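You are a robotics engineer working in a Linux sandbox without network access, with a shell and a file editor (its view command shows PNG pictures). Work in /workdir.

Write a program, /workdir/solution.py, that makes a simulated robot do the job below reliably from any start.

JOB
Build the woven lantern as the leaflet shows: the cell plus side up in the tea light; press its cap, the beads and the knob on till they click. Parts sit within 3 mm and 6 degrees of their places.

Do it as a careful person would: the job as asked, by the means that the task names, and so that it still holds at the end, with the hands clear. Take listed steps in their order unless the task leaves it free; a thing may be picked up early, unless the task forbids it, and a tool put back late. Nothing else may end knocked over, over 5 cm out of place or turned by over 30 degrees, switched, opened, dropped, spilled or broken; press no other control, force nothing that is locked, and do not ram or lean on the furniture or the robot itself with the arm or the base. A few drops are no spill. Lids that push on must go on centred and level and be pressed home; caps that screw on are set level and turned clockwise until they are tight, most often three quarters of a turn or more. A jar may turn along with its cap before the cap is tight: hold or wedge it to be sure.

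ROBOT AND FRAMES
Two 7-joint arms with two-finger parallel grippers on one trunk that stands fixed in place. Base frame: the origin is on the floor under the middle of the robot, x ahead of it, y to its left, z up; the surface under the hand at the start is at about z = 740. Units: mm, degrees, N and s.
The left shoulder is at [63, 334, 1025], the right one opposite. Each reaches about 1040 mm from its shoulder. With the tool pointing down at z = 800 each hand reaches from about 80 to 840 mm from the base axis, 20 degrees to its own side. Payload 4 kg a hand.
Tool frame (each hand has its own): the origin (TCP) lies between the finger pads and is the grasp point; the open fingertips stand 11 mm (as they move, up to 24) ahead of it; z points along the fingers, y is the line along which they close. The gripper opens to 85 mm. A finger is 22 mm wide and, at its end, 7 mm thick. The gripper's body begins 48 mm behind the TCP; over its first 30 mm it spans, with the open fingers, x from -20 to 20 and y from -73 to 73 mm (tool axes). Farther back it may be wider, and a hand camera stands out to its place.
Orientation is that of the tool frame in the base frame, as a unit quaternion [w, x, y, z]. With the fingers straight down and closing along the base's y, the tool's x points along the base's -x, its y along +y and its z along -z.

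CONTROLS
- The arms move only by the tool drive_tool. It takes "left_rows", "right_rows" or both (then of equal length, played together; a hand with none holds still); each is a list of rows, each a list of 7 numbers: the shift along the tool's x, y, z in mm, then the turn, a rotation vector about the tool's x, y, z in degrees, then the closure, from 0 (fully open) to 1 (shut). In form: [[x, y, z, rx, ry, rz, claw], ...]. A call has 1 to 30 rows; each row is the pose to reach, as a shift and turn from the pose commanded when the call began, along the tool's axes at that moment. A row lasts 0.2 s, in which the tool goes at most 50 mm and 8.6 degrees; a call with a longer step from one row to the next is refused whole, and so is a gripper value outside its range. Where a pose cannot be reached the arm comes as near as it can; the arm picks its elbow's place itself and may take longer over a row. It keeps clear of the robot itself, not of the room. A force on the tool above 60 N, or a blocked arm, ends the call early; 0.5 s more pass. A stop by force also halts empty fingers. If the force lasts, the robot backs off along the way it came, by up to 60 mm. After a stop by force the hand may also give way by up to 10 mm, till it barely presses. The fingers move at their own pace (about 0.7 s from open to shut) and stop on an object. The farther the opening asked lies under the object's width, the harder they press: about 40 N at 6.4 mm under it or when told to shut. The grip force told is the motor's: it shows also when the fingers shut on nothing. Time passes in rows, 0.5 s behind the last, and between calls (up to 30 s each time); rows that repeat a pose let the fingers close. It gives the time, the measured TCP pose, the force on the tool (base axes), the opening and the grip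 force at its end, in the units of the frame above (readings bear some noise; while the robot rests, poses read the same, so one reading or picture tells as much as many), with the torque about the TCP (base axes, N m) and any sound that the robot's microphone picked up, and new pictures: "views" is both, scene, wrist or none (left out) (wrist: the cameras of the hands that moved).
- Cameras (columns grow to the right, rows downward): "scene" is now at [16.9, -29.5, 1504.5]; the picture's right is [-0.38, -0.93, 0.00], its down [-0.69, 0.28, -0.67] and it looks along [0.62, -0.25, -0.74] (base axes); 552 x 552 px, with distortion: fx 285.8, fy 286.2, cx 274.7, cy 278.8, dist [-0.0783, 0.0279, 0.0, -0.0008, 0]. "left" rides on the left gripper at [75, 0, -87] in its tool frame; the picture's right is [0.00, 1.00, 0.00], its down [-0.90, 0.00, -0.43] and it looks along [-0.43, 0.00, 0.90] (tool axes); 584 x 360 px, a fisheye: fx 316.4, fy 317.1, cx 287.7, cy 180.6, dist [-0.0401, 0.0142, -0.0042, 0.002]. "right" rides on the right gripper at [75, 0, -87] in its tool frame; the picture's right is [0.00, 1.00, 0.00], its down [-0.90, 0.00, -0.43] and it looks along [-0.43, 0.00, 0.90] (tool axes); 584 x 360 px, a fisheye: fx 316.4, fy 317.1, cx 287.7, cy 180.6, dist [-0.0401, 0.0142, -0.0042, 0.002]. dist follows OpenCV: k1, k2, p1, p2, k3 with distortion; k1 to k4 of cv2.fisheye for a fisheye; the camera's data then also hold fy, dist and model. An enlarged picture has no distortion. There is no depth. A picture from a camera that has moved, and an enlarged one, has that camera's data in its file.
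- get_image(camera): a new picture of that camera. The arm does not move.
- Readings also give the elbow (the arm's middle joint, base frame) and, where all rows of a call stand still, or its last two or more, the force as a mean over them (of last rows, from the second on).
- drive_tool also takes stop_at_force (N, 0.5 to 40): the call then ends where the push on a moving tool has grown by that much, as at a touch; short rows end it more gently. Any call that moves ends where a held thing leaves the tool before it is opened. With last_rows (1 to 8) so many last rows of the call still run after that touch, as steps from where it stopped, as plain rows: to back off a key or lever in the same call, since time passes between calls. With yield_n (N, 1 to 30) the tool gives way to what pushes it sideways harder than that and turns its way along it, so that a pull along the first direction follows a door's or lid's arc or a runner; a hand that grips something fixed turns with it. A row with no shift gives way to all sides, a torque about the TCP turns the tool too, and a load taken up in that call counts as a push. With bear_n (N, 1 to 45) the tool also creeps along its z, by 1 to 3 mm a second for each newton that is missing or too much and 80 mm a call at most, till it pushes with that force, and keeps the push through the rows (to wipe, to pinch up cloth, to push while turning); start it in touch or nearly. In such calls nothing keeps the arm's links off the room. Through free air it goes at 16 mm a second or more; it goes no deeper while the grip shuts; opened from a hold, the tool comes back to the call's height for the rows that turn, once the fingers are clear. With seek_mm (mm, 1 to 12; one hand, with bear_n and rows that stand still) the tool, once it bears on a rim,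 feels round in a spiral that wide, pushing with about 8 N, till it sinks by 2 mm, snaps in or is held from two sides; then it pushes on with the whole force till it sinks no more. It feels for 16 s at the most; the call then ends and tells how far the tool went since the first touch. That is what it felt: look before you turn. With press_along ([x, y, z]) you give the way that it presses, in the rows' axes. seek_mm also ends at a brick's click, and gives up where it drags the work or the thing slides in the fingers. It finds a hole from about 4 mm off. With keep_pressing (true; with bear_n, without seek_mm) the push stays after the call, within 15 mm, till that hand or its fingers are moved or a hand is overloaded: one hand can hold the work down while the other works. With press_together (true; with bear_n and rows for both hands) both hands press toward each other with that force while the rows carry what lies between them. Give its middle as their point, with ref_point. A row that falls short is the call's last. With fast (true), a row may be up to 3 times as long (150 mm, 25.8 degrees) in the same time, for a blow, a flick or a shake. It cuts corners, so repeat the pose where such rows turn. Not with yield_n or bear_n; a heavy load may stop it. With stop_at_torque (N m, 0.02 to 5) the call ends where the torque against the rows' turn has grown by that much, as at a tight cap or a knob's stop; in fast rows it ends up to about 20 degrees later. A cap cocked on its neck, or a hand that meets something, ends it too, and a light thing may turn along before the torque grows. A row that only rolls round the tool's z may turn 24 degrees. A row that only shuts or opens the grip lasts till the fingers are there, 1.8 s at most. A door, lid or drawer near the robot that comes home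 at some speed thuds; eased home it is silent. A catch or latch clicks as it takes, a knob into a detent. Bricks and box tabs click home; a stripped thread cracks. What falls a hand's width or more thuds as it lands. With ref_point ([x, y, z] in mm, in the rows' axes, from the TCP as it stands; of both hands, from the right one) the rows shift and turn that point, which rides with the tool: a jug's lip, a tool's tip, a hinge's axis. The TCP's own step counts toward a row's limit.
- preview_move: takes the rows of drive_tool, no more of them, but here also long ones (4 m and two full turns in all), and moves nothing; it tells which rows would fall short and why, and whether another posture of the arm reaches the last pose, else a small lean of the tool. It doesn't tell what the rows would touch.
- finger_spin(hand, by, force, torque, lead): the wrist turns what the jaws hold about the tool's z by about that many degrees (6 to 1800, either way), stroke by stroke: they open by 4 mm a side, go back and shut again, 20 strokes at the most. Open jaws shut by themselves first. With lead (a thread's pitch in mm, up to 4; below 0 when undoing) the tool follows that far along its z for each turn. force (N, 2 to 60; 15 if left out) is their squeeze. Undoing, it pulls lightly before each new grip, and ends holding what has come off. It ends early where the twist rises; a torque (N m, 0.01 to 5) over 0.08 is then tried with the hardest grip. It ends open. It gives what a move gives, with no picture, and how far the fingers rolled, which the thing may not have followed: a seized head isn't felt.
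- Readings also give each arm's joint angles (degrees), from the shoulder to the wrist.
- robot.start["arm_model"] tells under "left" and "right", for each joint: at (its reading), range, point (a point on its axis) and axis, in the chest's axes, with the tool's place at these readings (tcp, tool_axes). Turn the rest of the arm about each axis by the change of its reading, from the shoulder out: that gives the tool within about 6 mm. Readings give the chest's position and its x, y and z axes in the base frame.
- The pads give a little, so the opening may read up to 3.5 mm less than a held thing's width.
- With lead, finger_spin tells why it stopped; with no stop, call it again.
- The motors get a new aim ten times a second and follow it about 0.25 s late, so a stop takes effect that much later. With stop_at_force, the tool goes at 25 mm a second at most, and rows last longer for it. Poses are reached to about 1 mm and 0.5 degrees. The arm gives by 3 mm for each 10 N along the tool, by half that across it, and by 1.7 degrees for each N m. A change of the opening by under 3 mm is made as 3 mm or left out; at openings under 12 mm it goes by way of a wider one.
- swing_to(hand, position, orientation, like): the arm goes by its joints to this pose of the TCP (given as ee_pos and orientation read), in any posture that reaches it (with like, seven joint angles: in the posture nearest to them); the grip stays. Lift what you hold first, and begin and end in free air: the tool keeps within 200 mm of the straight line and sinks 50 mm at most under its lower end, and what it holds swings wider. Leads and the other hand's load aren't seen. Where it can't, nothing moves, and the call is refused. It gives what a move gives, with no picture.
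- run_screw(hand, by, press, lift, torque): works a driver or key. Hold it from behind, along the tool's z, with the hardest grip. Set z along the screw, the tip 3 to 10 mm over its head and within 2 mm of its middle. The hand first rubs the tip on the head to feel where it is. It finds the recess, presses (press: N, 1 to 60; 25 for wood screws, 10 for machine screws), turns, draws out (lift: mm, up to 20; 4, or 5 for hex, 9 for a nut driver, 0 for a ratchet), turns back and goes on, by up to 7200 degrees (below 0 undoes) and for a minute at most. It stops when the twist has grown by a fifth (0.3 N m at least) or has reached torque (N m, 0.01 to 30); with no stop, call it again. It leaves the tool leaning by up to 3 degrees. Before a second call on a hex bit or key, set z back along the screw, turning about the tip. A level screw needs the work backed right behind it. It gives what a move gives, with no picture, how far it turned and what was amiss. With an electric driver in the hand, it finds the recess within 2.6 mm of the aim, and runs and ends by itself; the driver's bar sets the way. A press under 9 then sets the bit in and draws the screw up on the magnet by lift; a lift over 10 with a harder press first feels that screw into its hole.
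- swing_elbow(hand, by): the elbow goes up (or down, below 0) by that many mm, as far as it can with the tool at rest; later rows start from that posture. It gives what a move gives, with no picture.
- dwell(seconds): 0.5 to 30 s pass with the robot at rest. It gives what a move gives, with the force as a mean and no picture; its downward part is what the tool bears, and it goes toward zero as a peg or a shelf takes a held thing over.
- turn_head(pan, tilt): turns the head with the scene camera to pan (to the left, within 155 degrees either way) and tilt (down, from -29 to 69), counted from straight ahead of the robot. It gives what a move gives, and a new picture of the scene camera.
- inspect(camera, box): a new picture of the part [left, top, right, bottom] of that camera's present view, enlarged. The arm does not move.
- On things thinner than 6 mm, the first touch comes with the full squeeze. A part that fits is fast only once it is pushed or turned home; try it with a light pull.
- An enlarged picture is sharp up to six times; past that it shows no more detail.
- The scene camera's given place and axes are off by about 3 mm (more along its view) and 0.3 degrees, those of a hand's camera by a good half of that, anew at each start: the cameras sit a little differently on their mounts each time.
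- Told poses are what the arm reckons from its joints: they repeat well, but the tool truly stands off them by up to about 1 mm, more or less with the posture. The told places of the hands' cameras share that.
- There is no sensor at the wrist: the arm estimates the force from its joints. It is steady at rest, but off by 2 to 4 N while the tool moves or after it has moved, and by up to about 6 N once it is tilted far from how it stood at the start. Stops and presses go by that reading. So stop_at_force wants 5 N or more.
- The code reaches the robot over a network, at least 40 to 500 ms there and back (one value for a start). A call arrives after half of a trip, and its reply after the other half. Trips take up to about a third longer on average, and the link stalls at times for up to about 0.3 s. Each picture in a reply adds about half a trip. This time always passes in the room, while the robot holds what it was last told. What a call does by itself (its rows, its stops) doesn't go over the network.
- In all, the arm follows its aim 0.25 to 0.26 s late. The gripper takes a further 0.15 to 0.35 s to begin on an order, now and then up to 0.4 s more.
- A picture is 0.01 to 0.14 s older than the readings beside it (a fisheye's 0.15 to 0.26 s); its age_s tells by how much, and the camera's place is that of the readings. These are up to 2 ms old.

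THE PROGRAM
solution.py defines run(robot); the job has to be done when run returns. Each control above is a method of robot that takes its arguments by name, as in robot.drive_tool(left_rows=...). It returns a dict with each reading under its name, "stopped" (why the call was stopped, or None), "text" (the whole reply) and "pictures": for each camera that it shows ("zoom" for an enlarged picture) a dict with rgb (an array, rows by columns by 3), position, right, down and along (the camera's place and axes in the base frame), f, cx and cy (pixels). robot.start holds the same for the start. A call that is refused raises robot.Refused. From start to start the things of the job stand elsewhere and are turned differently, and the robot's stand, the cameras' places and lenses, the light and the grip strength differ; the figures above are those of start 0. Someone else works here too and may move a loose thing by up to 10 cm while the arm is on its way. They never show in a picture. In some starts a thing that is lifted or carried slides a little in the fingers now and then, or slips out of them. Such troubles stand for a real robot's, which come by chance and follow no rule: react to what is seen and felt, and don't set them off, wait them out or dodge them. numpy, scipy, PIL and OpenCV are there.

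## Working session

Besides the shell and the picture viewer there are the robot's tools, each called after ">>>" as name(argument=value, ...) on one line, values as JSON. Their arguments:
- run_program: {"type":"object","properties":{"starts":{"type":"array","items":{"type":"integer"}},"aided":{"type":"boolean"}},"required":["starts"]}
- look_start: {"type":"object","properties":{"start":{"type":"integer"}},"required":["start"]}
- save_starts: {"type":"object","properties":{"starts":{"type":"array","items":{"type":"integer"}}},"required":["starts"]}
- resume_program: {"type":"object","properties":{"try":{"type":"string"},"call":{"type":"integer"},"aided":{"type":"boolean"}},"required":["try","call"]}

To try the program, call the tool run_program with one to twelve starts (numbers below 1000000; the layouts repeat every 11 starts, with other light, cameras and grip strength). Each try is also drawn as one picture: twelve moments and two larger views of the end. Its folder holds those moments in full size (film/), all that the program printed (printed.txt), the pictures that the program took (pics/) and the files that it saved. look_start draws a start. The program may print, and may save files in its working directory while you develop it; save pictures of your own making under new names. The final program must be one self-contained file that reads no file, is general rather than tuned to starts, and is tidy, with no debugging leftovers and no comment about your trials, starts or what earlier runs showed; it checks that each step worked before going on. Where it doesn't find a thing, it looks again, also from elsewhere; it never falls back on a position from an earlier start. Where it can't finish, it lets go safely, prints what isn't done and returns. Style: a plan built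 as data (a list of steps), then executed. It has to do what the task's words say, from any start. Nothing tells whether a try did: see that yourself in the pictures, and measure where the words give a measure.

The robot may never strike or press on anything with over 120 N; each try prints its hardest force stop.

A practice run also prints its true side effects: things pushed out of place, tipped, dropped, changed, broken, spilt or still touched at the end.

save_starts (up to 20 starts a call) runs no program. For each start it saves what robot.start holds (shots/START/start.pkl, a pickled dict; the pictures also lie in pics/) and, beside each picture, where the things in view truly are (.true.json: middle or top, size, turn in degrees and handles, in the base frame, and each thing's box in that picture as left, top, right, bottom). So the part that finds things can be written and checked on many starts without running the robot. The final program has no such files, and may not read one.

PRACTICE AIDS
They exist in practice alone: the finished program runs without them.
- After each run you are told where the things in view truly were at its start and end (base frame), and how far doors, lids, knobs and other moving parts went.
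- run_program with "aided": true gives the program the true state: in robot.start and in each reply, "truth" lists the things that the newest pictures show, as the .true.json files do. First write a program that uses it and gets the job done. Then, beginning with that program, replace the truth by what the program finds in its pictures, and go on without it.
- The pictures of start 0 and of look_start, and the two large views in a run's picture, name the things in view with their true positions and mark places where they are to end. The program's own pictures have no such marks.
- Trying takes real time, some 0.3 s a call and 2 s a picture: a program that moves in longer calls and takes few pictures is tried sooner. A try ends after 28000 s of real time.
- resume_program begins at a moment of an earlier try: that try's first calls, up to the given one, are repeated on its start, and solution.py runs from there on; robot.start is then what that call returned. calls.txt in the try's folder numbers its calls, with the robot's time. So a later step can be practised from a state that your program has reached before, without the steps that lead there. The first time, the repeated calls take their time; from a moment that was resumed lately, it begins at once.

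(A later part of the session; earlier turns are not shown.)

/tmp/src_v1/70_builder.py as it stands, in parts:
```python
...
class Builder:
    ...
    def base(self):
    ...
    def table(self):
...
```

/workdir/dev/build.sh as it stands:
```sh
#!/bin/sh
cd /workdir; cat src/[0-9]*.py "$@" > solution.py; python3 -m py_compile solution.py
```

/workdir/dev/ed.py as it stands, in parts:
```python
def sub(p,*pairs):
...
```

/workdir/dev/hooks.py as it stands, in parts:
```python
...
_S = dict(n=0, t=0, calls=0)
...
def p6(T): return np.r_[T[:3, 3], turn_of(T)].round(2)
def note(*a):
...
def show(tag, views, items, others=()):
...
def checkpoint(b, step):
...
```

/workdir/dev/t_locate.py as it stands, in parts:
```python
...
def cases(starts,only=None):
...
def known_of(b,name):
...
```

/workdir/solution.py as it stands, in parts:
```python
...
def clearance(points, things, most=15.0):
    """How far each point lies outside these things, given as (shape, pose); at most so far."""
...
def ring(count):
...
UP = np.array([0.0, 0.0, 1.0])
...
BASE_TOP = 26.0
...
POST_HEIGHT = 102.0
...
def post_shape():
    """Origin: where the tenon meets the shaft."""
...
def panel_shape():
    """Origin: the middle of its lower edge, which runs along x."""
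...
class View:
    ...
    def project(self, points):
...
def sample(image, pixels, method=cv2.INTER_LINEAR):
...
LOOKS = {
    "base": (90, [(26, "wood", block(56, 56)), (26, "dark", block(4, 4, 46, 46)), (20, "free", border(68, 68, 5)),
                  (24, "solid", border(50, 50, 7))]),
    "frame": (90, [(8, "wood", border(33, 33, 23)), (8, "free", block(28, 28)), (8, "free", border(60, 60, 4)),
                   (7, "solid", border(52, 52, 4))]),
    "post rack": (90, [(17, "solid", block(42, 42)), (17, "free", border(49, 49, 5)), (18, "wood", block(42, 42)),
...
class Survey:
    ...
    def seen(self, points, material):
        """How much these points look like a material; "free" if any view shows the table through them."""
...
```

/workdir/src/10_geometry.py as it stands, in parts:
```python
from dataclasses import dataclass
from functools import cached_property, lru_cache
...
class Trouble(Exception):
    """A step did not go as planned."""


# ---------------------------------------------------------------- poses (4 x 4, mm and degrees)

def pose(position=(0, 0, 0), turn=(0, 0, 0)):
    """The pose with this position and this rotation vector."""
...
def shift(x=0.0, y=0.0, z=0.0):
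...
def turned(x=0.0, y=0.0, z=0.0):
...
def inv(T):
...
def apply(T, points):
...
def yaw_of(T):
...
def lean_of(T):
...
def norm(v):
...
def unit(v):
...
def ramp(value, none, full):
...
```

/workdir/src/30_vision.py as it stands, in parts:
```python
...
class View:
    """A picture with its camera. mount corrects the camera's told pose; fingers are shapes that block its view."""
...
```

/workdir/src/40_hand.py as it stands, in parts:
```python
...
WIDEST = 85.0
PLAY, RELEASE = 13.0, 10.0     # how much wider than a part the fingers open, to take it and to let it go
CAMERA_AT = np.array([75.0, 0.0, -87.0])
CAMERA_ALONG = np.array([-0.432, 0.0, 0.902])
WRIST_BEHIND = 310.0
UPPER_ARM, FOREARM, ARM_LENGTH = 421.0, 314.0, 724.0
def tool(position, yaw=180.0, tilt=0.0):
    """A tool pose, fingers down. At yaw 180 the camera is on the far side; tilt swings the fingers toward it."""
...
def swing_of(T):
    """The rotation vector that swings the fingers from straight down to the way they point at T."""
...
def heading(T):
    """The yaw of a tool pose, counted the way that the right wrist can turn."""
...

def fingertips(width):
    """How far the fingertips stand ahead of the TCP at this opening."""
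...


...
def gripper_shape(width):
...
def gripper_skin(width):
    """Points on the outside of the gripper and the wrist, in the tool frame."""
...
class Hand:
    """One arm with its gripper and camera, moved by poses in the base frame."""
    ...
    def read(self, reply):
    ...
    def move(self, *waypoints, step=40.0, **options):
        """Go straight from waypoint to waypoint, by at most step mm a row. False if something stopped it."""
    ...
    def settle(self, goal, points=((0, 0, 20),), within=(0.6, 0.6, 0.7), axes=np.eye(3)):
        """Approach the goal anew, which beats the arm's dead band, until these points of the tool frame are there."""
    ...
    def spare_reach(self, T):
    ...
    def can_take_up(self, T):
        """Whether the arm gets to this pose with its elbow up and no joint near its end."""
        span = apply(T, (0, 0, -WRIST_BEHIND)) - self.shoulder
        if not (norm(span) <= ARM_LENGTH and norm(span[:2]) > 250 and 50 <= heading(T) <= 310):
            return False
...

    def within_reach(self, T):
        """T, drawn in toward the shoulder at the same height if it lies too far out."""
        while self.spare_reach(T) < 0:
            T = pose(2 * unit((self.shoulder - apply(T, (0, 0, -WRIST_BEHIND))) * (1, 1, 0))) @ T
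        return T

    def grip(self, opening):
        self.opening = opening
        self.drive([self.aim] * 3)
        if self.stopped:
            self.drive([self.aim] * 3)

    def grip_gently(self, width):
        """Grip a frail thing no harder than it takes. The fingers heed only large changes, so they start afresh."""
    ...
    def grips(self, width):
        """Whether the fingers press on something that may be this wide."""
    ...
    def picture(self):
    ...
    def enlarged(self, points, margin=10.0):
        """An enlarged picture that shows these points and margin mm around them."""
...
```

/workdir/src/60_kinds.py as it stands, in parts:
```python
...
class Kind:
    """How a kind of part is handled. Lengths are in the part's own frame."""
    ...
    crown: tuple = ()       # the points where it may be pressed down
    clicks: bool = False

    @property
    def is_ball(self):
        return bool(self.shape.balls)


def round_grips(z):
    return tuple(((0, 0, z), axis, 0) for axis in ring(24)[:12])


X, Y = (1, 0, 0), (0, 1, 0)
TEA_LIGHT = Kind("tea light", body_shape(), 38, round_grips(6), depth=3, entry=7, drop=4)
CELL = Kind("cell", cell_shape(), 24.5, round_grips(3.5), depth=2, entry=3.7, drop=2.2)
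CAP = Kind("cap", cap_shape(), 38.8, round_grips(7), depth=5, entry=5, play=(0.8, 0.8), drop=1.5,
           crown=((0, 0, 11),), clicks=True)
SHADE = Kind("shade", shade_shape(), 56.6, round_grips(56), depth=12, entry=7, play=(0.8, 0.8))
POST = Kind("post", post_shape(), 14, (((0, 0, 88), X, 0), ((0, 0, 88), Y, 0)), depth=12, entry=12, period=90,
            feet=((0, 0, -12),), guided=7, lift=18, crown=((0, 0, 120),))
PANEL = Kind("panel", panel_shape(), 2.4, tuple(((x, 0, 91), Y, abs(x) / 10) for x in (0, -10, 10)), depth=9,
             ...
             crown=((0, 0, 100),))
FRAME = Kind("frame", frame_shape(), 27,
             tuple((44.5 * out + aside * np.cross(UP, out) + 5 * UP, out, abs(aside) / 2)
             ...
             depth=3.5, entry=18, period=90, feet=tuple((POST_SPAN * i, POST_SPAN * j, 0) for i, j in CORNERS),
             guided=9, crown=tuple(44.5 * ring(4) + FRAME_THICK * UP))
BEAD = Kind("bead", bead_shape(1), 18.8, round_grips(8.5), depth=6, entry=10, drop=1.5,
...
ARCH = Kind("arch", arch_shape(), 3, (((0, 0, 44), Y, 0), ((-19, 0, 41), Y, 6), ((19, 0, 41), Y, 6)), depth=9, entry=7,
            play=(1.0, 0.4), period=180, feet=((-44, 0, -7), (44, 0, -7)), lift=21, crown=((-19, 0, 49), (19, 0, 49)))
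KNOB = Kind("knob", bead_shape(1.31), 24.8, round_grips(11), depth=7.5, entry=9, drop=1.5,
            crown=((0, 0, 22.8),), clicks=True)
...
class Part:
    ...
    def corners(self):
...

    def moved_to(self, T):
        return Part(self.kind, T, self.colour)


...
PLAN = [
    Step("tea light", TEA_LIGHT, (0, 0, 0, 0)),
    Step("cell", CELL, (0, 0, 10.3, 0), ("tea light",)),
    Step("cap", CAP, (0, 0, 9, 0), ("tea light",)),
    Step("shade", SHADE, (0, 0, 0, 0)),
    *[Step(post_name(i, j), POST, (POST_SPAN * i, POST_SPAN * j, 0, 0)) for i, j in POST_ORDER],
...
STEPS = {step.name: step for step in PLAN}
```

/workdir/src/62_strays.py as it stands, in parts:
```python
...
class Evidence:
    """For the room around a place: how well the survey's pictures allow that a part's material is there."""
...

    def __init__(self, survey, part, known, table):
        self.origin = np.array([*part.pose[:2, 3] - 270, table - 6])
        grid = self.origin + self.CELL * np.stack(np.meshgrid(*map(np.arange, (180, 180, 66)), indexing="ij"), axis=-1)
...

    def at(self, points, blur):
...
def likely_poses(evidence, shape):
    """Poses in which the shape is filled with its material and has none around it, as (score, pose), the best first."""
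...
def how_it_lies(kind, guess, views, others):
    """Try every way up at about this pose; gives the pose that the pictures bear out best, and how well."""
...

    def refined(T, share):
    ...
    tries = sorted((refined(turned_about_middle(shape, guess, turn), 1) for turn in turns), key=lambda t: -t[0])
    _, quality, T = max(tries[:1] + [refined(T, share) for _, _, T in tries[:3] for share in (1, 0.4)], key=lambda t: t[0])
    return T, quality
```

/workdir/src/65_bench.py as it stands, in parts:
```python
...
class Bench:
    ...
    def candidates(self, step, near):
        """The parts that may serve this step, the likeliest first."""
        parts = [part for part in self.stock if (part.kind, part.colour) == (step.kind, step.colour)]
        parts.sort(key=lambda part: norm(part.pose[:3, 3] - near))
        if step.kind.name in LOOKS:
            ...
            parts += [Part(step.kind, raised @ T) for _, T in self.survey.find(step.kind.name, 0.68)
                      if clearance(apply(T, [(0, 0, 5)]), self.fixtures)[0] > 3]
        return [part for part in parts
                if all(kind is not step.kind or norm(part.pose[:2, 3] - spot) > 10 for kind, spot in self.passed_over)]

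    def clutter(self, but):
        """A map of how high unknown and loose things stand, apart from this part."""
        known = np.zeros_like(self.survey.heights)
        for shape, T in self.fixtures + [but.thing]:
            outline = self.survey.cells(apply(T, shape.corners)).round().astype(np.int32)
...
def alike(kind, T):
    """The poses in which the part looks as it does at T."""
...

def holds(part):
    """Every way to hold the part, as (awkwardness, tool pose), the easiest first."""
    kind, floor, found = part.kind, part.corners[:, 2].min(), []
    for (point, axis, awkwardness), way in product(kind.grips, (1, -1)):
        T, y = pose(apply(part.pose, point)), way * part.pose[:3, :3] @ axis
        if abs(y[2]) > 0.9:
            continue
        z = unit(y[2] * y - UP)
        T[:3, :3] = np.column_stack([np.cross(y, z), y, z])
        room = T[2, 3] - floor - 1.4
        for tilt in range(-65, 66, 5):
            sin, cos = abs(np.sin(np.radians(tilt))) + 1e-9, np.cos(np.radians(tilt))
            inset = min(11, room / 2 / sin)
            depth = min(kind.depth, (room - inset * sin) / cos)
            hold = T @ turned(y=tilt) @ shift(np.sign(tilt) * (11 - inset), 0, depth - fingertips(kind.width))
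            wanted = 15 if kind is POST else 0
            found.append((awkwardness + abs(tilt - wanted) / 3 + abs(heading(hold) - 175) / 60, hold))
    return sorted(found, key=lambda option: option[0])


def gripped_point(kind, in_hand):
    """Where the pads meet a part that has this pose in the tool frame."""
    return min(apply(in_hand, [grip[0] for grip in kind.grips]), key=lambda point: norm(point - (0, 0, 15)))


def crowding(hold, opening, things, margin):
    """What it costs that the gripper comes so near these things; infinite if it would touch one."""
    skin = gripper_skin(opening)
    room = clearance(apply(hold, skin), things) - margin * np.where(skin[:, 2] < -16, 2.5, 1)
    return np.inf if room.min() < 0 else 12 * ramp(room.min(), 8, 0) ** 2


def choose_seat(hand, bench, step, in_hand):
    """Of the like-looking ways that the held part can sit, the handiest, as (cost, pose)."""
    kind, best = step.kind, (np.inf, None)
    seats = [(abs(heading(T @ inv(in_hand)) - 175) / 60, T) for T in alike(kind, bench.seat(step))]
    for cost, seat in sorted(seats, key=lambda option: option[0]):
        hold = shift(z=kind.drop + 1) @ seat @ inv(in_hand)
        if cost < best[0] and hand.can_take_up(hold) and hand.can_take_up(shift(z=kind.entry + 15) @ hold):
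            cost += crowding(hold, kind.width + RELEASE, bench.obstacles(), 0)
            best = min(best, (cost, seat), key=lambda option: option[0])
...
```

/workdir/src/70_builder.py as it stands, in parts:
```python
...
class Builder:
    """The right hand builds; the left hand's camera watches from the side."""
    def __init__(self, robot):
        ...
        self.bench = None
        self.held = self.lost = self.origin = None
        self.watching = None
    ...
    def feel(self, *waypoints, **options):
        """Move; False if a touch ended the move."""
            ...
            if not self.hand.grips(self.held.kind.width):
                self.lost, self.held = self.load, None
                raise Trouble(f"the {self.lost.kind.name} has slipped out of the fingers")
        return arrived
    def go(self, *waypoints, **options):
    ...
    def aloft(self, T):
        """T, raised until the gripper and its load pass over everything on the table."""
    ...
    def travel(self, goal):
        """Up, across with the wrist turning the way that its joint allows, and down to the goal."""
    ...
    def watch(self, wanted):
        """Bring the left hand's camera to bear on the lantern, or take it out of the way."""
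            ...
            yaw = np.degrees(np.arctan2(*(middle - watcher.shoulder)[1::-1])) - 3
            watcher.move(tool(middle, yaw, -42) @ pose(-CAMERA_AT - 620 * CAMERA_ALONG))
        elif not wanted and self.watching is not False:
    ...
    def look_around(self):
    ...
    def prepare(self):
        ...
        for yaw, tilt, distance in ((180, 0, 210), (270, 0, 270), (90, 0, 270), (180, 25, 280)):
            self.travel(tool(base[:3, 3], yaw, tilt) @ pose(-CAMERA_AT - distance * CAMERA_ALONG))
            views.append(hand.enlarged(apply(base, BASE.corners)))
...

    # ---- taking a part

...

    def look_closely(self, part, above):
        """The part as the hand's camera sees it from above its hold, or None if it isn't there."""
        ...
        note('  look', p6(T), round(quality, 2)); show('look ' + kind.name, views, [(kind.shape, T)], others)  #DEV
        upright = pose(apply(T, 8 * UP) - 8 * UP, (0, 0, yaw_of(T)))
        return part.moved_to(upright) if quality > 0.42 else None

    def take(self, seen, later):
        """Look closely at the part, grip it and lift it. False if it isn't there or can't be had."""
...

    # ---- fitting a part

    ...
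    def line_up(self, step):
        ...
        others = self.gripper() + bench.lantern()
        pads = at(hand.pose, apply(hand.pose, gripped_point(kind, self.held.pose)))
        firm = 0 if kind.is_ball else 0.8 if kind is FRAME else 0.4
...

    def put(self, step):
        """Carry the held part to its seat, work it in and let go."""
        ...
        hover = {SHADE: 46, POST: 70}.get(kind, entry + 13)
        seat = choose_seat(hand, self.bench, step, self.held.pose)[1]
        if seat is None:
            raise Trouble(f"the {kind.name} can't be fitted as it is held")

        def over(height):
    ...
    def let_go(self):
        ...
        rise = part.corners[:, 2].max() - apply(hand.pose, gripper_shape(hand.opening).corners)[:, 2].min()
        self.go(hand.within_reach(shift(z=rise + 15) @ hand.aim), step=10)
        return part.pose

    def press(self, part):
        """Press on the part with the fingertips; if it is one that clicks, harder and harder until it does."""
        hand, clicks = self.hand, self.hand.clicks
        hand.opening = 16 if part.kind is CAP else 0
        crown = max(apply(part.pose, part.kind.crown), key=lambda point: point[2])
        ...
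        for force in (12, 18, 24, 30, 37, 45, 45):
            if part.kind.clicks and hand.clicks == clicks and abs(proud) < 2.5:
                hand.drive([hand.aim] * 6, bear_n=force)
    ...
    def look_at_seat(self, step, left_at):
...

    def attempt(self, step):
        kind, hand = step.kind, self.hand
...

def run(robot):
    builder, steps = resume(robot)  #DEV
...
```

```bash
cd /workdir && cp -r src /tmp/src_v4 && cat > /tmp/e1.py <<'EOF'
exec(open('/workdir/dev/ed.py').read())
sub('src/10_geometry.py', 'from dataclasses import dataclass', 'from dataclasses import dataclass, replace')
sub('src/60_kinds.py',
'''    clicks: bool = False
''', '''    clicks: bool = False
    reversible: bool = False    # whether it is the same upside down
''',
'depth=12, entry=7, play=(0.8, 0.8))', 'depth=12, entry=7, play=(0.8, 0.8), reversible=True)',
('POST = Kind(', 'FRAME = Kind('), '''POST = Kind("post", post_shape(), 14, tuple(((0, 0, z), axis, 88 - z) for z in (88, 55, 20) for axis in (X, Y)),
            depth=12, entry=12, period=90, feet=((0, 0, -12),), guided=7, lift=18, crown=((0, 0, 120),))
PANEL = Kind("panel", panel_shape(), 2.4,
             tuple(((x, 0, 91), Y, (x / 10) ** 2 + 10 * (abs(x) > 10)) for x in (0, -10, 10, -22, 22, -33, 33)),
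             depth=9, entry=POST_HEIGHT, play=(0.9, 0.6), period=180, feet=((-42, 0, 0), (42, 0, 0)), guided=70,
             lift=21, crown=((0, 0, 100),), reversible=True)
''',
'FRAME_THICK * UP))', 'FRAME_THICK * UP), reversible=True)',
'KNOB = Kind(', '''ARCH_BY_ITS_LEG = replace(ARCH, width=14, depth=3, grips=tuple(
    (44 * out, out, 20) for out in ring(24)[np.ix_((1, 2, 10, 11), (0, 2, 1))]))
KNOB = Kind(''',
'''    def moved_to(self, T):
        return Part(self.kind, T, self.colour)
''', '''    @property
    def middle(self):
        return apply(self.pose, self.kind.shape.middle)

    @property
    def stands(self):
        return lean_of(self.pose) < 0.1

    def moved_to(self, T):
        return Part(self.kind, T, self.colour)

    def upended(self):
        return self.moved_to(self.pose @ pose(self.kind.shape.corners.max(axis=0) * UP, (0, 180, 0)))

    def serves(self, step):
        return (self.kind, self.colour) == (step.kind, step.colour)
''')

sub('src/40_hand.py',
('    def within_reach(', '    def grip('), '''    def within_reach(self, T):
        """T, shifted at the same height if it lies too far from the shoulder or too close to it."""
        outward = (apply(T, (0, 0, -WRIST_BEHIND)) - self.shoulder) * (1, 1, 0)
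        T = pose(max(0, WRIST_NEAREST - norm(outward)) * unit(outward)) @ T
        for _ in range(int(norm(outward) / 2)):
            if self.spare_reach(T) >= 0:
                break
            T = pose(-2 * unit(outward)) @ T
        return T

''',
'WRIST_BEHIND = 310.0', 'WRIST_BEHIND, WRIST_NEAREST = 310.0, 250.0',
'norm(span[:2]) > 250', 'norm(span[:2]) > WRIST_NEAREST',
'def fingertips(', '''def looking_at(point, distance, yaw=180.0, tilt=0.0):
    """The tool pose that has this point in the middle of the hand camera's picture."""
    return tool(point, yaw, tilt) @ pose(-CAMERA_AT - distance * CAMERA_ALONG)


def way_out(T):
    """The steepest way up along the faces of the pads."""
    return unit(UP - T[2, 1] * T[:3, 1])


def fingertips(''')

sub('src/62_strays.py',
'def __init__(self, survey, part, known, table):\n        self.origin = np.array([*part.pose[:2, 3] - 270, table - 6])',
'def __init__(self, survey, part, known, table):\n        self.origin = np.array([*part.middle[:2] - 270, table - 6])',
('    _, quality, T = max(tries[:1]', None), '''    _, quality, T = max(tries[:1] + [refined(T, share) for _, _, T in tries[:3] for share in (1, 0.4)], key=lambda t: t[0])
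    return T, quality


def shows_plus(cell, views):
    """Whether the face that is taken for the cell's top bears the cross."""
    face = np.stack(np.meshgrid(*[np.arange(-10, 10.1, 0.25)] * 2, [5]), axis=-1)[:, :, 0]
    radius, contrasts = norm(face[..., :2]), []
    for view in views:
        tones = sample(view.rgb, view.project(apply(cell.pose, face))).mean(axis=2)
        contrasts.append(np.percentile(tones[radius < 4], 10) / max(np.median(tones[radius < 10]), 1))
    note('  plus', np.round(contrasts, 2))  #DEV
    return np.median(contrasts) < 0.7


def at_rest(part, views, table):
    """The part's measured pose, set right by what is known of how such a thing can lie."""
    kind = part.kind
    if lean_of(part.pose) > 90 and (kind.reversible or kind is CELL):
        part = part.upended()
    if lean_of(part.pose) < (35 if kind.is_ball else 2.5 if kind.period else 5):
        part = part.moved_to(pose(part.middle - kind.shape.middle, (0, 0, yaw_of(part.pose))))
    if kind is CELL and not shows_plus(part, views):
        part = part.upended()
    gap = part.corners[:, 2].min() - table
    return part.moved_to(shift(z=-gap * (gap < 2.5)) @ part.pose)
''')

sub('src/65_bench.py',
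'if (part.kind, part.colour) == (step.kind, step.colour)]\n        parts.sort(key=lambda part: norm(part.pose[:3, 3] - near))',
'if part.serves(step)]\n        parts.sort(key=lambda part: (part.stands, norm(part.pose[:3, 3] - near)))',
'    def clutter(self, but):', '''    def forget(self, part):
        self.stock = [other for other in self.stock if other is not part]

    def unaccounted_for(self, part):
        """How many parts like this one are neither built in nor in the stock."""
        steps = [step for step in PLAN if part.serves(step) and step.name not in self.built]
        return len(steps) - sum(other.serves(steps[0]) for other in self.stock)

    def loose_things(self, but):
        """The larger parts that still lie on the table, apart from this kind."""
        steps = [STEPS[name] for name in ("cell", "cap", "shade", "frame") if name not in self.built]
        return [part.thing for step in steps if step.kind is not but for part in self.candidates(step, 0)[:1]]

    def free_spots(self):
        """Places on the table around the lantern, with how much room they have."""
        room = self.survey.CELL * cv2.distanceTransform((self.survey.heights == 0).astype(np.uint8), cv2.DIST_L2, 5)
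        spots = np.vstack([radius * ring(24) for radius in (170, 230, 290)]) + self.base[:3, 3] - BASE_TOP * UP
        return zip(spots, sample(room, self.survey.cells(spots)[None])[0])

    def clutter(self, but=()):''',
'apart from this part."""\n        known', 'apart from these."""\n        known',
'self.fixtures + [but.thing]', '[*self.fixtures, *but]',
('def holds(part):', None), '''def holds(part):
    """Every way to hold the part, as (awkwardness, the part as it is then taken to be, tool pose)."""
    kind, heights, found = part.kind, part.corners[:, 2], []
    for (point, axis, awkwardness), way in product(kind.grips, (1, -1)):
        T, y = pose(apply(part.pose, point)), way * part.pose[:3, :3] @ axis
        if abs(y[2]) > 0.9:
            continue
        z = unit(y[2] * y - UP)
        T[:3, :3] = np.column_stack([np.cross(y, z), y, z])
        T[2, 3] = max(T[2, 3], min(heights.min() + 3.5, heights.max() - 0.5))
        room = T[2, 3] - heights.min() - 1.4
        for tilt in range(-65, 66, 5):
            sin, cos = abs(np.sin(np.radians(tilt))) + 1e-9, np.cos(np.radians(tilt))
            inset = min(11, room / 2 / sin)
            depth = min(kind.depth, (room - inset * sin) / cos)
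            hold = T @ turned(y=tilt) @ shift(np.sign(tilt) * (11 - inset), 0, depth - fingertips(kind.width))
            wanted = 15 if kind is POST else 0
            cost = awkwardness + abs(tilt - wanted) / 3 + 40 * abs(y[2]) + abs(heading(hold) - 175) / 60
            found.append((cost, part, hold))
    return found


def guises(part):
    """What the part can be handled as."""
    if part.kind is ARCH and not part.stands:
        return [part, Part(ARCH_BY_ITS_LEG, part.pose, part.colour)]
    return [part, part.upended()] if part.kind.reversible and not part.stands else [part]


def gripped_point(held):
    """Where the pads meet a part whose pose is given in the tool frame."""
    return min(apply(held.pose, [grip[0] for grip in held.kind.grips]), key=lambda point: norm(point - (0, 0, 15)))


def crowding(hold, opening, things, margin):
    """What it costs that the gripper comes so near these things; infinite if it would touch one."""
    skin = gripper_skin(opening)
    room = clearance(apply(hold, skin), things) - margin * np.where(skin[:, 2] < -16, 2.5, 1)
    return np.inf if room.min() < 0 else 12 * ramp(room.min(), 8, 0) ** 2


class Clutter:
    """The table and whatever stands on it that has no known shape."""

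    def __init__(self, bench, but=()):
        self.bench, heights = bench, bench.clutter(but)
        self.spreads = [(cv2.dilate(heights, cv2.getStructuringElement(cv2.MORPH_ELLIPSE, (n, n))), weight)
                        for n, weight in ((1, 1.0), (5, 0.2), (11, 0.05))]

    def cost(self, hold, opening):
        points = apply(hold, gripper_skin(opening))
        above, cells = points[:, 2] - self.bench.table, self.bench.survey.cells(points)[None]
        if above.min() < 0.5:
            return np.inf
        return sum(weight * np.sum(sample(heights, cells, cv2.INTER_NEAREST)[0] > above)
                   for heights, weight in self.spreads)


def choose_seat(hand, bench, step, held):
    """Of the like-looking ways that the held part can sit, the handiest, as (cost, pose)."""
    kind, best = held.kind, (np.inf, None)
    seats = [(abs(heading(T @ inv(held.pose)) - 175) / 60 + short, short, T)
             for T in alike(kind, bench.seat(step)) for short in ((0, 40) if kind is PANEL else (0,))]
    for cost, short, seat in sorted(seats, key=lambda option: option[0]):
        hold = shift(z=kind.drop + 1) @ seat @ inv(held.pose)
        cost += max(0, norm(swing_of(hold)) - 25) / 2
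        if cost < best[0] and hand.can_take_up(hold) and hand.can_take_up(shift(z=kind.entry + 15) @ hold):
            cost += crowding(shift(z=short) @ hold, kind.width + RELEASE, bench.obstacles(), 0)
            best = min(best, (cost, seat), key=lambda option: option[0])
            if not kind.period and cost < np.inf:
                break
    return best


def choose_hold(hand, bench, seen, later):
    """The hold that keeps clearest of the part's neighbours, as (the part as it is then taken to be, tool pose).

    later tells what its pose in the fingers will cost."""
    obstacles, clutter, best = bench.obstacles(seen), Clutter(bench, [seen.thing]), (np.inf, None, None)
    options = sorted((option for guise in guises(seen) for option in holds(guise)), key=lambda option: option[0])
    for margin, risk in ((2.0, 0), (0.8, 25)):
        for cost, part, hold in options:
            cost, kind, out = cost + risk, part.kind, way_out(hold)
            if cost > best[0] - 3:
                break
            if not (hand.can_take_up(hold) and hand.can_take_up(pose(kind.lift * out) @ hold)):
                continue
            cost += clutter.cost(hold, kind.width + PLAY)
            for back in (0,) if out[2] > 0.99 else (0, 15, 30):
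                if cost < best[0]:
                    cost += crowding(pose(back * out) @ hold, kind.width + PLAY, obstacles, margin)
            if cost < best[0] and crowding(hold, kind.width + 3, [part.thing], 0) < np.inf:
                cost += later(part.moved_to(inv(hold) @ part.pose))
                best = min(best, (cost, part, hold), key=lambda option: option[0])
    if best[1] is not None:  #DEV
        note('  hold', p6(seen.pose), 'yaw %.0f tilt %.0f roll %.0f cost %.1f w %.0f' % (heading(best[2]), *np.degrees(np.arcsin(best[2][2, :2])), best[0], best[1].kind.width), apply(inv(best[1].pose) @ best[2], (0, 0, 15)).round())  #DEV
    return best[1:]


def rest_misfit(held, T):
    """By how many degrees the held part misses lying handy on the table, with the tool turned as at T."""
    lean = lean_of(T @ held.pose)
    return abs(lean - 90) if held.kind.name not in LOOKS else lean


def rest_cost(held):
    """What it costs to put the part down, as upright as the tool's tilt allows, and to take it anew."""
    if held.kind.width < 5:
        return np.inf
    return 80 + min(rest_misfit(held, tool((0, 0, 0), 180, tilt)) + abs(tilt) / 3 for tilt in range(-45, 61, 5))


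def choose_rest(hand, bench, held):
    """The tool pose that puts the held part down in the open, so that it is easy to take again."""
    opening, clutter, options = held.kind.width + RELEASE, Clutter(bench), []
    size = norm(held.corners - held.middle).max()
    spots = [(spot, room) for spot, room in bench.free_spots() if room > size]
    for yaw, tilt in product(range(60, 301, 20), range(-60, 76, 3)):
        T = tool((0, 0, 0), yaw, tilt)
        part = held.moved_to(T @ held.pose)
        bottom = part.corners[:, 2].min()
        fall = max(0, bottom + 1 - apply(T, gripper_shape(opening).corners)[:, 2].min())
        cost = rest_misfit(held, T) + abs(tilt) / 10 + abs(yaw - 175) / 60 + fall
        for spot, room in spots:
            homeward = part.pose[:3, 2] @ unit((hand.shoulder - spot) * (1, 1, 0))
            askew = 20 * abs(homeward - 0.4) if held.kind.name not in LOOKS else 0
            place = spot - (*part.middle[:2], bottom - fall)
            options.append((cost + askew + 10 * ramp(room - size, 70, 0), at(T, place)))
    best = np.inf, None
    for cost, T in sorted(options, key=lambda option: option[0]):
        if cost > best[0] - 1:
            break
        if hand.can_take_up(T) and hand.can_take_up(shift(z=150) @ T):
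            cost += clutter.cost(T, opening)
            if cost < best[0]:
                best = min(best, (cost + crowding(T, opening, bench.obstacles(), 4), T), key=lambda option: option[0])
    if best[1] is not None:  #DEV
        note('  rest', p6(best[1] @ held.pose), 'yaw %.0f tilt %.0f cost %.1f lean %.0f' % (heading(best[1]), np.degrees(np.arcsin(best[1][2, 0])), best[0], lean_of(best[1] @ held.pose)))  #DEV
    return best[1]
''')

sub('src/70_builder.py',
'self.held = self.lost = self.origin = None', 'self.held = self.lost = None\n        self.slipped = False',
'self.lost, self.held = self.load, None\n', 'self.lost, self.held, self.slipped = self.load, None, True\n',
'watcher.move(tool(middle, yaw, -42) @ pose(-CAMERA_AT - 620 * CAMERA_ALONG))', 'watcher.move(looking_at(middle, 620, yaw, -42))',
'self.travel(tool(base[:3, 3], yaw, tilt) @ pose(-CAMERA_AT - distance * CAMERA_ALONG))', 'self.travel(looking_at(base[:3, 3], distance, yaw, tilt))',
('    # ---- taking a part', '    def look_closely('), '''    def examine(self, guess, others):
        """The part that lies about there, whichever way up, as seen from three sides; or None."""
        views, self.hand.opening = [], WIDEST
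        for yaw in sorted((75, 180, 285), reverse=bool(heading(self.hand.aim) > 180)):
            self.travel(self.aloft(looking_at(guess.middle, 300, yaw)))
            views.append(self.hand.enlarged(guess.corners, 45))
        T, quality = how_it_lies(guess.kind, guess.pose, views, others)
        note('  examined', guess.moved_to(T).middle.round(1), 'lean %.0f q %.2f' % (lean_of(T), quality)); show('examine', views, [(guess.kind.shape, T)], others); checkpoint((guess, views, others, self.bench.table), 'ex%d' % _S['calls'])  #DEV
        return at_rest(guess.moved_to(T), views, self.bench.table) if quality > 0.5 else None

    def search_for(self, lost):
        """Find the parts like this one that are missing, around its place, and take them into the stock."""
        bench, found = self.bench, []
        self.look_around()
        bench.stock = [part for part in bench.stock if part.kind is not lost.kind or part.kind.name not in LOOKS]
        known, missing = bench.obstacles() + bench.loose_things(but=lost.kind), bench.unaccounted_for(lost)
        guesses = likely_poses(Evidence(bench.survey, lost, known, bench.table), lost.kind.shape)
        note('  guesses', missing, [(round(float(q), 2), lost.moved_to(T).middle.round()) for q, T in guesses[:missing + 3]])  #DEV
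        for score, T in guesses[:missing + 3]:
            guess = lost.moved_to(T)
            if len(found) < missing and score > 0.1 and (part := self.examine(guess, known)):
                if all(norm(part.middle - other.middle) > 10 for other in found):
                    found.append(part)
        bench.stock += found
        checkpoint(self, 'lost%d' % _S['calls'])  #DEV
        return found

    # ---- taking a part

    def fetch(self, step):
        """Get a part for this step into the fingers, looking again if none is where it was last seen."""
        bench = self.bench
        for looked in range(4):
            if looked == 1:
                self.look_around()
            elif looked:
                bench.stock = [part for part in bench.stock if not part.serves(step)]
                around = pose((looked - 2) * np.array([-170, 200, 0])) @ bench.base
                self.search_for(Part(step.kind, around, step.colour))
            for part in bench.candidates(step, self.hand.shoulder)[:4]:
                bench.passed_over.append((part.kind, part.middle[:2]))
                if self.take(step, part):
                    return
        raise Missing(f"no {step.kind.name} was found that can be picked up")

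''',
'''        upright = pose(apply(T, 8 * UP) - 8 * UP, (0, 0, yaw_of(T)))
        return part.moved_to(upright) if quality > 0.42 else None
''', '''        part = part.moved_to(pose(apply(T, 8 * UP) - 8 * UP, (0, 0, yaw_of(T))))
        return part if quality > 0.42 and (kind is not CELL or shows_plus(part, views)) else None
''',
('    def take(self, seen, later):', '    # ---- fitting a part'), '''    def take(self, step, seen):
        """Pick the part up, after a close look if it stands. False if it isn't there or can't be had."""
        hand, bench = self.hand, self.bench
        self.right_first = not (seen.stands or seen.kind.period)

        def later(held):
            direct = np.inf if self.right_first else choose_seat(hand, bench, step, held)[0]
            return min(direct, rest_cost(held))

        part, hold = choose_hold(hand, bench, seen, later)
        if part is None:
            note('  no hold', p6(seen.pose))  #DEV
            return False
        if self.watching and not (seen.stands and norm(hold[:2, 3] - self.watcher.pose[:2, 3]) > 230):
            self.watch(False)
        hand.opening = part.kind.width + PLAY
        rise = part.corners[:, 2].max() - apply(hold, gripper_shape(hand.opening).corners)[:, 2].min()
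        if seen.stands:
            part = self.look_closely(seen, shift(z=rise + 18) @ hold)
            if part is None:
                return False
            hold = part.pose @ inv(seen.pose) @ hold
            self.go(hand.within_reach(shift(z=rise + 5) @ hold), step=10)
        else:
            before = pose(30 * way_out(hold)) @ hold
            self.travel(hand.within_reach(shift(z=max(rise - 10, 20)) @ before))
            self.feel(before, step=5, stop_at_force=9)
        return self.grasp(seen, part, hold)

    def grasp(self, seen, part, hold):
        """Go down to the hold, shut the fingers and lift. False if they don't meet the part as expected."""
        hand, kind, out = self.hand, part.kind, way_out(hold)
        if not hand.stopped and self.feel(hold, step=4, stop_at_force=8):
            hand.settle(hold, within=0.6)
        if not (hand.stopped or part.stands) and np.ptp(part.corners[:, 2]) < 7:
            self.feel(shift(z=-6) @ hold, step=1, stop_at_force=6)
        if hand.stopped:
            growth = (fingertips(kind.width) - fingertips(hand.opening)) * -hold[2, 2]
            self.go(shift(z=growth + 0.4) @ hand.pose)
        if norm(hand.pose[:3, 3] - hold[:3, 3]) < 5:
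            hand.grip_gently(kind.width) if kind is SHADE else hand.grip(0)
        note('  gripped', hand.width, hand.squeeze, hand.force, p6(inv(hold) @ hand.pose)[:3])  #DEV
        if not (hand.grips(kind.width) and -4.5 < hand.width - kind.width < 2 + 2 * kind.is_ball):
            hand.grip(kind.width + PLAY)
            self.go(pose(25 * out) @ hand.aim, step=5)
            if not seen.stands:
                self.bench.forget(seen)
                self.lost = seen
                raise Trouble(f"the fingers have missed the {kind.name}")
            return False
        held = part.moved_to(inv(hand.pose) @ part.pose)
        self.held = held.moved_to(shift(y=-gripped_point(held)[1]) @ held.pose)
        self.bench.forget(seen)
        free = pose(kind.lift * out) @ hand.aim
        if not self.feel(free, *([] if part.stands else [self.aloft(free)]), step=5, stop_at_force=9 if part.stands else 14):
            if "force" in str(hand.stopped):
                self.lost = self.let_go()
                raise Trouble(f"the {kind.name} is stuck")
        hand.clicks = 0
        return True

    def set_down(self):
        """Put the held part down on a free place of the table."""
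        rest = choose_rest(self.hand, self.bench, self.held)
        if rest is None:
            raise Trouble(f"there is no room to put the {self.held.kind.name} down")
        self.watch(False)
        self.travel(shift(z=30) @ rest)
        self.feel(shift(z=-2) @ rest, step=2, stop_at_force=7)
        self.lost = self.let_go()

''',
'''        self.slipped = False
''', '''        self.slipped = self.right_first = False
''',
'gripped_point(kind, self.held.pose)', 'gripped_point(self.held)',
'''    def put(self, step):''', '''    def put(self, step, seat):''',
'''        seat = choose_seat(hand, self.bench, step, self.held.pose)[1]
        if seat is None:
            raise Trouble(f"the {kind.name} can't be fitted as it is held")
''', '',
'''        self.go(hand.within_reach(shift(z=rise + 15) @ hand.aim), step=10)
        return part.pose
''', '''        self.go(hand.within_reach(pose((rise + 15) * way_out(hand.aim)) @ hand.aim), step=10)
        return part
''',
'        hand, clicks = self.hand, self.hand.clicks\n', '        hand = self.hand\n',
'part.kind.clicks and hand.clicks == clicks and', 'part.kind.clicks and not hand.clicks and',
('    def attempt(self, step):', 'def run('), '''    def make_fast(self, step, left_at):
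        """Press the part home if need be, and see that it sits as it should."""
        kind, hand, seat = step.kind, self.hand, self.bench.seat(step)
        self.lost = Part(kind, left_at, step.colour)
        if kind.clicks and not hand.clicks:
            self.press(Part(kind, seat))
        for _ in range(4):
            part = self.look_at_seat(step, left_at)
            if part is None:
                raise Trouble(f"the {kind.name} is not seen in its seat")
            high = (apply(part.pose, kind.feet) - apply(seat, kind.feet))[:, 2].max()
            if high < (2.2 if kind.drop else 1.5) and lean_of(part.pose) < 4 and (hand.clicks or not kind.clicks):
                self.bench.built[step.name], self.lost = part, None
                return
            if kind.crown:
                self.press(part)
        raise Trouble(f"the {kind.name} doesn't sit right")

    def attempt(self, step):
        bench = self.bench
        if self.lost:
            found = self.search_for(Part(step.kind, self.lost.pose, step.colour))
            slipped, self.lost, self.slipped = self.slipped, None, False
            for part in found:
                if slipped and part.stands and norm((part.pose - bench.seat(step))[:2, 3]) < 3:
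                    bench.forget(part)
                    self.travel(tool((*part.middle[:2], max(part.corners[:, 2].max() + 60, bench.base[2, 3] + 90))))
                    return self.make_fast(step, part.pose)
        if not self.held:
            self.fetch(step)
        seat = None if self.right_first else choose_seat(self.hand, bench, step, self.held)[1]
        if seat is None:
            return self.set_down()
        self.right_first = self.held.kind.width > 5
        self.make_fast(step, self.put(step, seat).pose)

    def carry_out(self, step):
        note('STEP', step.name); checkpoint(self, step)  #DEV
        for _ in range(9):
            try:
                self.attempt(step)
            except Missing:
                raise
            except Trouble as trouble:
                print(f"{step.name}: {trouble}")
                note('TROUBLE', trouble)  #DEV
            if step.name in self.bench.built:
                return
        raise Trouble(f"the {step.name} could not be fitted")


''')
sub('src/65_bench.py', 'norm(part.pose[:2, 3] - spot) > 10', 'norm(part.middle[:2] - spot) > 10')
sub('src/10_geometry.py', '''    """A step did not go as planned."""
''', '''    """A step did not go as planned."""


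class Missing(Trouble):
    """A part is nowhere to be had."""
''')
EOF
python3 /tmp/e1.py && dev/build.sh dev/hooks.py && python3 dev/undef.py solution.py; grep -h "left the tool at" -B0 runs/0{12,18,20}_*/log.txt; for f in runs/0{12,18,20}_*/printed.txt; do grep -H slipped $f; done
```

```text
unused local a in tube
unused local b in tube
unused local angle in edges
unused local y in panel_shape
unused local k in arch_shape
unused local gain in slopes
unused local reach in fit
unused local U in residuals
unused local links in gripper_solids
unused local pitch in gripper_skin
unused local claw in drive
unused local points in card_in
unused local s in unhidden_pixels
unused local ys in unhidden_pixels
unused local zs in unhidden_pixels
unused local colours in __init__
unused local posts in __init__
unused local foot in find_bounds
unused local raised in candidates
unused local heights in __init__
unused local T in residuals
unused globals ['BEAD', '_tm', 'run']
unused method _P persistent_id
unused method _U persistent_load
 102  175   left the tool at [ 637.91 -215.92  746.61    0.     -0.     -0.  ] 56.0 2.0
runs/018_start1/printed.txt:far panel: the panel has slipped out of the fingers
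runs/018_start4/printed.txt:frame: the frame has slipped out of the fingers
runs/020_start24/printed.txt:shade: the shade has slipped out of the fingers
runs/020_start6/printed.txt:shade: the shade has slipped out of the fingers
```

```bash
cd /workdir && cat > /tmp/e2.py <<'EOF'
exec(open('/workdir/dev/ed.py').read())
sub('src/70_builder.py', 'self.right_first = self.held.kind.width > 5', 'self.right_first = step.kind.name in LOOKS', 'right_first', 'regrip')
sub('src/65_bench.py', 'if clearance(apply(T, [(0, 0, 5)]), self.fixtures)[0] > 3]', 'if clearance(apply(T, [(0, 0, 5)]), self.obstacles())[0] > 3]')
EOF
python3 /tmp/e2.py
cat > dev/x_slip.py <<'EOF'
import json as _js
_NAMES = {'tea light': 'tea light body', 'cell': 'coin cell', 'cap': 'flame cap', 'shade': 'shade', 'post': 'post', 'panel': 'woven panel', 'frame': 'frame', 'bead': 'bead', 'arch': 'card arch', 'knob': 'knob'}
DROPS = {'tea light': .7, 'cell': .7, 'cap': .7, 'shade': .7, 'post': .35, 'frame': .5, 'bead': .3, 'knob': .7}
def _things(r):
    t = r.get('truth') or []; return t['things'] if isinstance(t, dict) else t
_seen = {}
def _picture(self):
    r = self.robot.get_image(camera=self.side)
    for x in _things(r): _seen[x['name'], tuple(x['centre'])] = x
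    return View(r['pictures'][self.side], self.mount)
Hand.picture = _picture
_put0, _drive0, _search0 = Builder.put, Hand.drive, Builder.search_for
_done = set()
def _put(self, step, seat):
    if 'rnd' not in _S: _S['rnd'] = np.random.default_rng(int(abs(self.hand.pose[:3, 3]).sum() * 10))
    if step.name not in _done and _S['rnd'].random() < DROPS.get(step.name, DROPS.get(step.kind.name, 0)): _S['drop'] = self.held.kind.width
    _done.add(step.name)
    return _put0(self, step, seat)
def _drive(self, poses, **o):
    if self.side == 'right' and 'drop' in _S:
        w = _S.pop('drop'); poses = poses[:24]; k = _S['rnd'].integers(0, max(len(poses) - 6, 1)); poses = poses[:k + 5]; poses += poses[-1:] * 3
        rows = [[*map(float, p6(inv(self.aim) @ T)), 1 - (self.opening if i < k else min(85, w + 6)) / 85] for i, T in enumerate(poses)]
        note('DROP row', k); self.read(self.robot.drive_tool(right_rows=rows)); self.aim = self.pose; self.stopped = 'the held thing left the tool'
        return
    _drive0(self, poses, **o)
def _search(self, lost):
    _seen.clear(); t = _tm.process_time()
    found = _search0(self, lost)
    c = [x for x in _seen.values() if (lost.colour + ' ' + _NAMES[lost.kind.name]).strip() in x['name'] and 'rack' not in x['name'] and not (lost.kind in (POST, PANEL) and x['tilt'] < 3)]
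    note('TRUE', [(x['centre'], x['tilt']) for x in c], 'FOUND', [(p.middle.round(), round(lean_of(p.pose))) for p in found], 'cpu %.0f' % (_tm.process_time() - t))
    _js.dump(c, open('true%d.json' % _S['calls'], 'w'))
    return found
Builder.put, Hand.drive, Builder.search_for = _put, _drive, _search
EOF
echo "ONLY=list(range(8))" > /tmp/o.py; dev/build.sh dev/hooks.py dev/x_slip.py /tmp/o.py
cat > dev/t_hold.py <<'EOF'
exec(open('/workdir/dev/t_locate.py').read().split("if __name__")[0])
note=lambda *a:print(*a)
for s,name,b,truth in cases(map(int,sys.argv[1].split(',')),sys.argv[2:]):
    kind=b.lost.kind; known=known_of(b,name); step=STEPS[name]
    q,T=likely_poses(Evidence(b.bench.survey,b.lost,known,b.bench.table),kind.shape)[0]
    views=sorted(b.bench.survey.views,key=lambda v:norm(v.eye-(60,0,0)-T[:3,3])-1000*sample(b.bench.survey.unhidden,v.project(apply(T,kind.shape.middle))[None,None])[0,0])[:3]
    T,e=how_it_lies(kind,T,views,known); part=at_rest(b.lost.moved_to(T),views,b.bench.table)
    print(name,s,part.middle.round(),round(lean_of(part.pose))); t=time.time()
    regrip=not(part.stands or kind.period)
    p,h=choose_hold(b.hand,b.bench,part,lambda held:min(np.inf if regrip else choose_seat(b.hand,b.bench,step,held)[0],rest_cost(held)))
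    if p is not None: choose_rest(b.hand,b.bench,p.moved_to(inv(h)@p.pose))
    print('  %.0fs'%(time.time()-t),flush=True)
EOF
timeout 550 python3 dev/t_hold.py 0 "tea light" cell cap shade post panel arch
```

```text
  plus [0.75 0.69 0.87]
cell 0 [ 580. -330.  742.] 180
  hold [ 579.71 -329.82  744.65    0.08  180.     -0.  ] yaw 270 tilt -40 roll 0 cost 201.4 w 24 [ -0.  -2. -10.]
  rest [ 345.81 -490.61  761.07   70.81    6.2     8.69] yaw 100 tilt 69 cost 90.7 lean 71
  6s
tea light 0 [ 613. -230.  747.] 6
  hold [ 612.15 -230.69  741.47   -2.14    5.13    0.01] yaw 104 tilt -15 roll 6 cost 97.1 w 38 [ 0. -1. 11.]
  rest [ 375.26 -272.86  739.9    -0.48   -0.63   75.  ] yaw 180 tilt -15 cost 4.0 lean 1
  4s
cap 0 [ 662. -253.  749.] 10
  hold [ 661.87 -251.55  743.01    9.96   -0.59   -1.55] yaw 103 tilt -10 roll -3 cost 87.1 w 39 [ 0. -0. 10.]
  rest [ 375.24 -272.86  739.81   -0.31   -0.41   75.  ] yaw 180 tilt -0 cost 2.2 lean 0
  4s
red arch 0 [ 644. -504.  751.] 111
  3s
far right post 0 [ 674. -138.  752.] 84
  hold [ 676.65 -186.91  746.78  -66.72   64.62   75.35] yaw 94 tilt 30 roll 1 cost 87.0 w 14 [-2.  0. 57.]
  rest [ 366.68 -611.13  749.27  -60.08   71.59   62.96] yaw 80 tilt 33 cost 15.7 lean 87
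  2s
right panel 0 [ 618. -628.  812.] 88Traceback (most recent call last):
  File "/workdir/dev/t_hold.py", line 10, in <module>
    p,h=choose_hold(b.hand,b.bench,part,lambda held:min(np.inf if regrip else choose_seat(b.hand,b.bench,step,held)[0],rest_cost(held)))
        ~~~~~~~~~~~^^^^^^^^^^^^^^^^^^^^^^^^^^^^^^^^^^^^^^^^^^^^^^^^^^^^^^^^^^^^^^^^^^^^^^^^^^^^^^^^^^^^^^^^^^^^^^^^^^^^^^^^^^^^^^^^^^^^^
  File "/workdir/src/65_bench.py", line 215, in choose_hold
    cost += later(part.moved_to(inv(hold) @ part.pose))
            ~~~~~^^^^^^^^^^^^^^^^^^^^^^^^^^^^^^^^^^^^^^
  File "/workdir/dev/t_hold.py", line 10, in <lambda>
    p,h=choose_hold(b.hand,b.bench,part,lambda held:min(np.inf if regrip else choose_seat(b.hand,b.bench,step,held)[0],rest_cost(held)))
                                                                              ~~~~~~~~~~~^^^^^^^^^^^^^^^^^^^^^^^^^^
  File "/workdir/src/65_bench.py", line 185, in choose_seat
    for T in alike(kind, bench.seat(step)) for short in ((0, 40) if kind is PANEL else (0,))]
                         ~~~~~~~~~~^^^^^^
  File "/workdir/src/65_bench.py", line 97, in seat
    takers = [self.built[name] for name in step.on]
              ~~~~~~~~~~^^^^^^
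KeyError: 'far right post'
```

```bash
cd /workdir && dev/build.sh dev/hooks.py dev/x_slip.py /tmp/o.py && tail -3 solution.py
```

```text
    return found
Builder.put, Hand.drive, Builder.search_for = _put, _drive, _search
ONLY=list(range(8))
```

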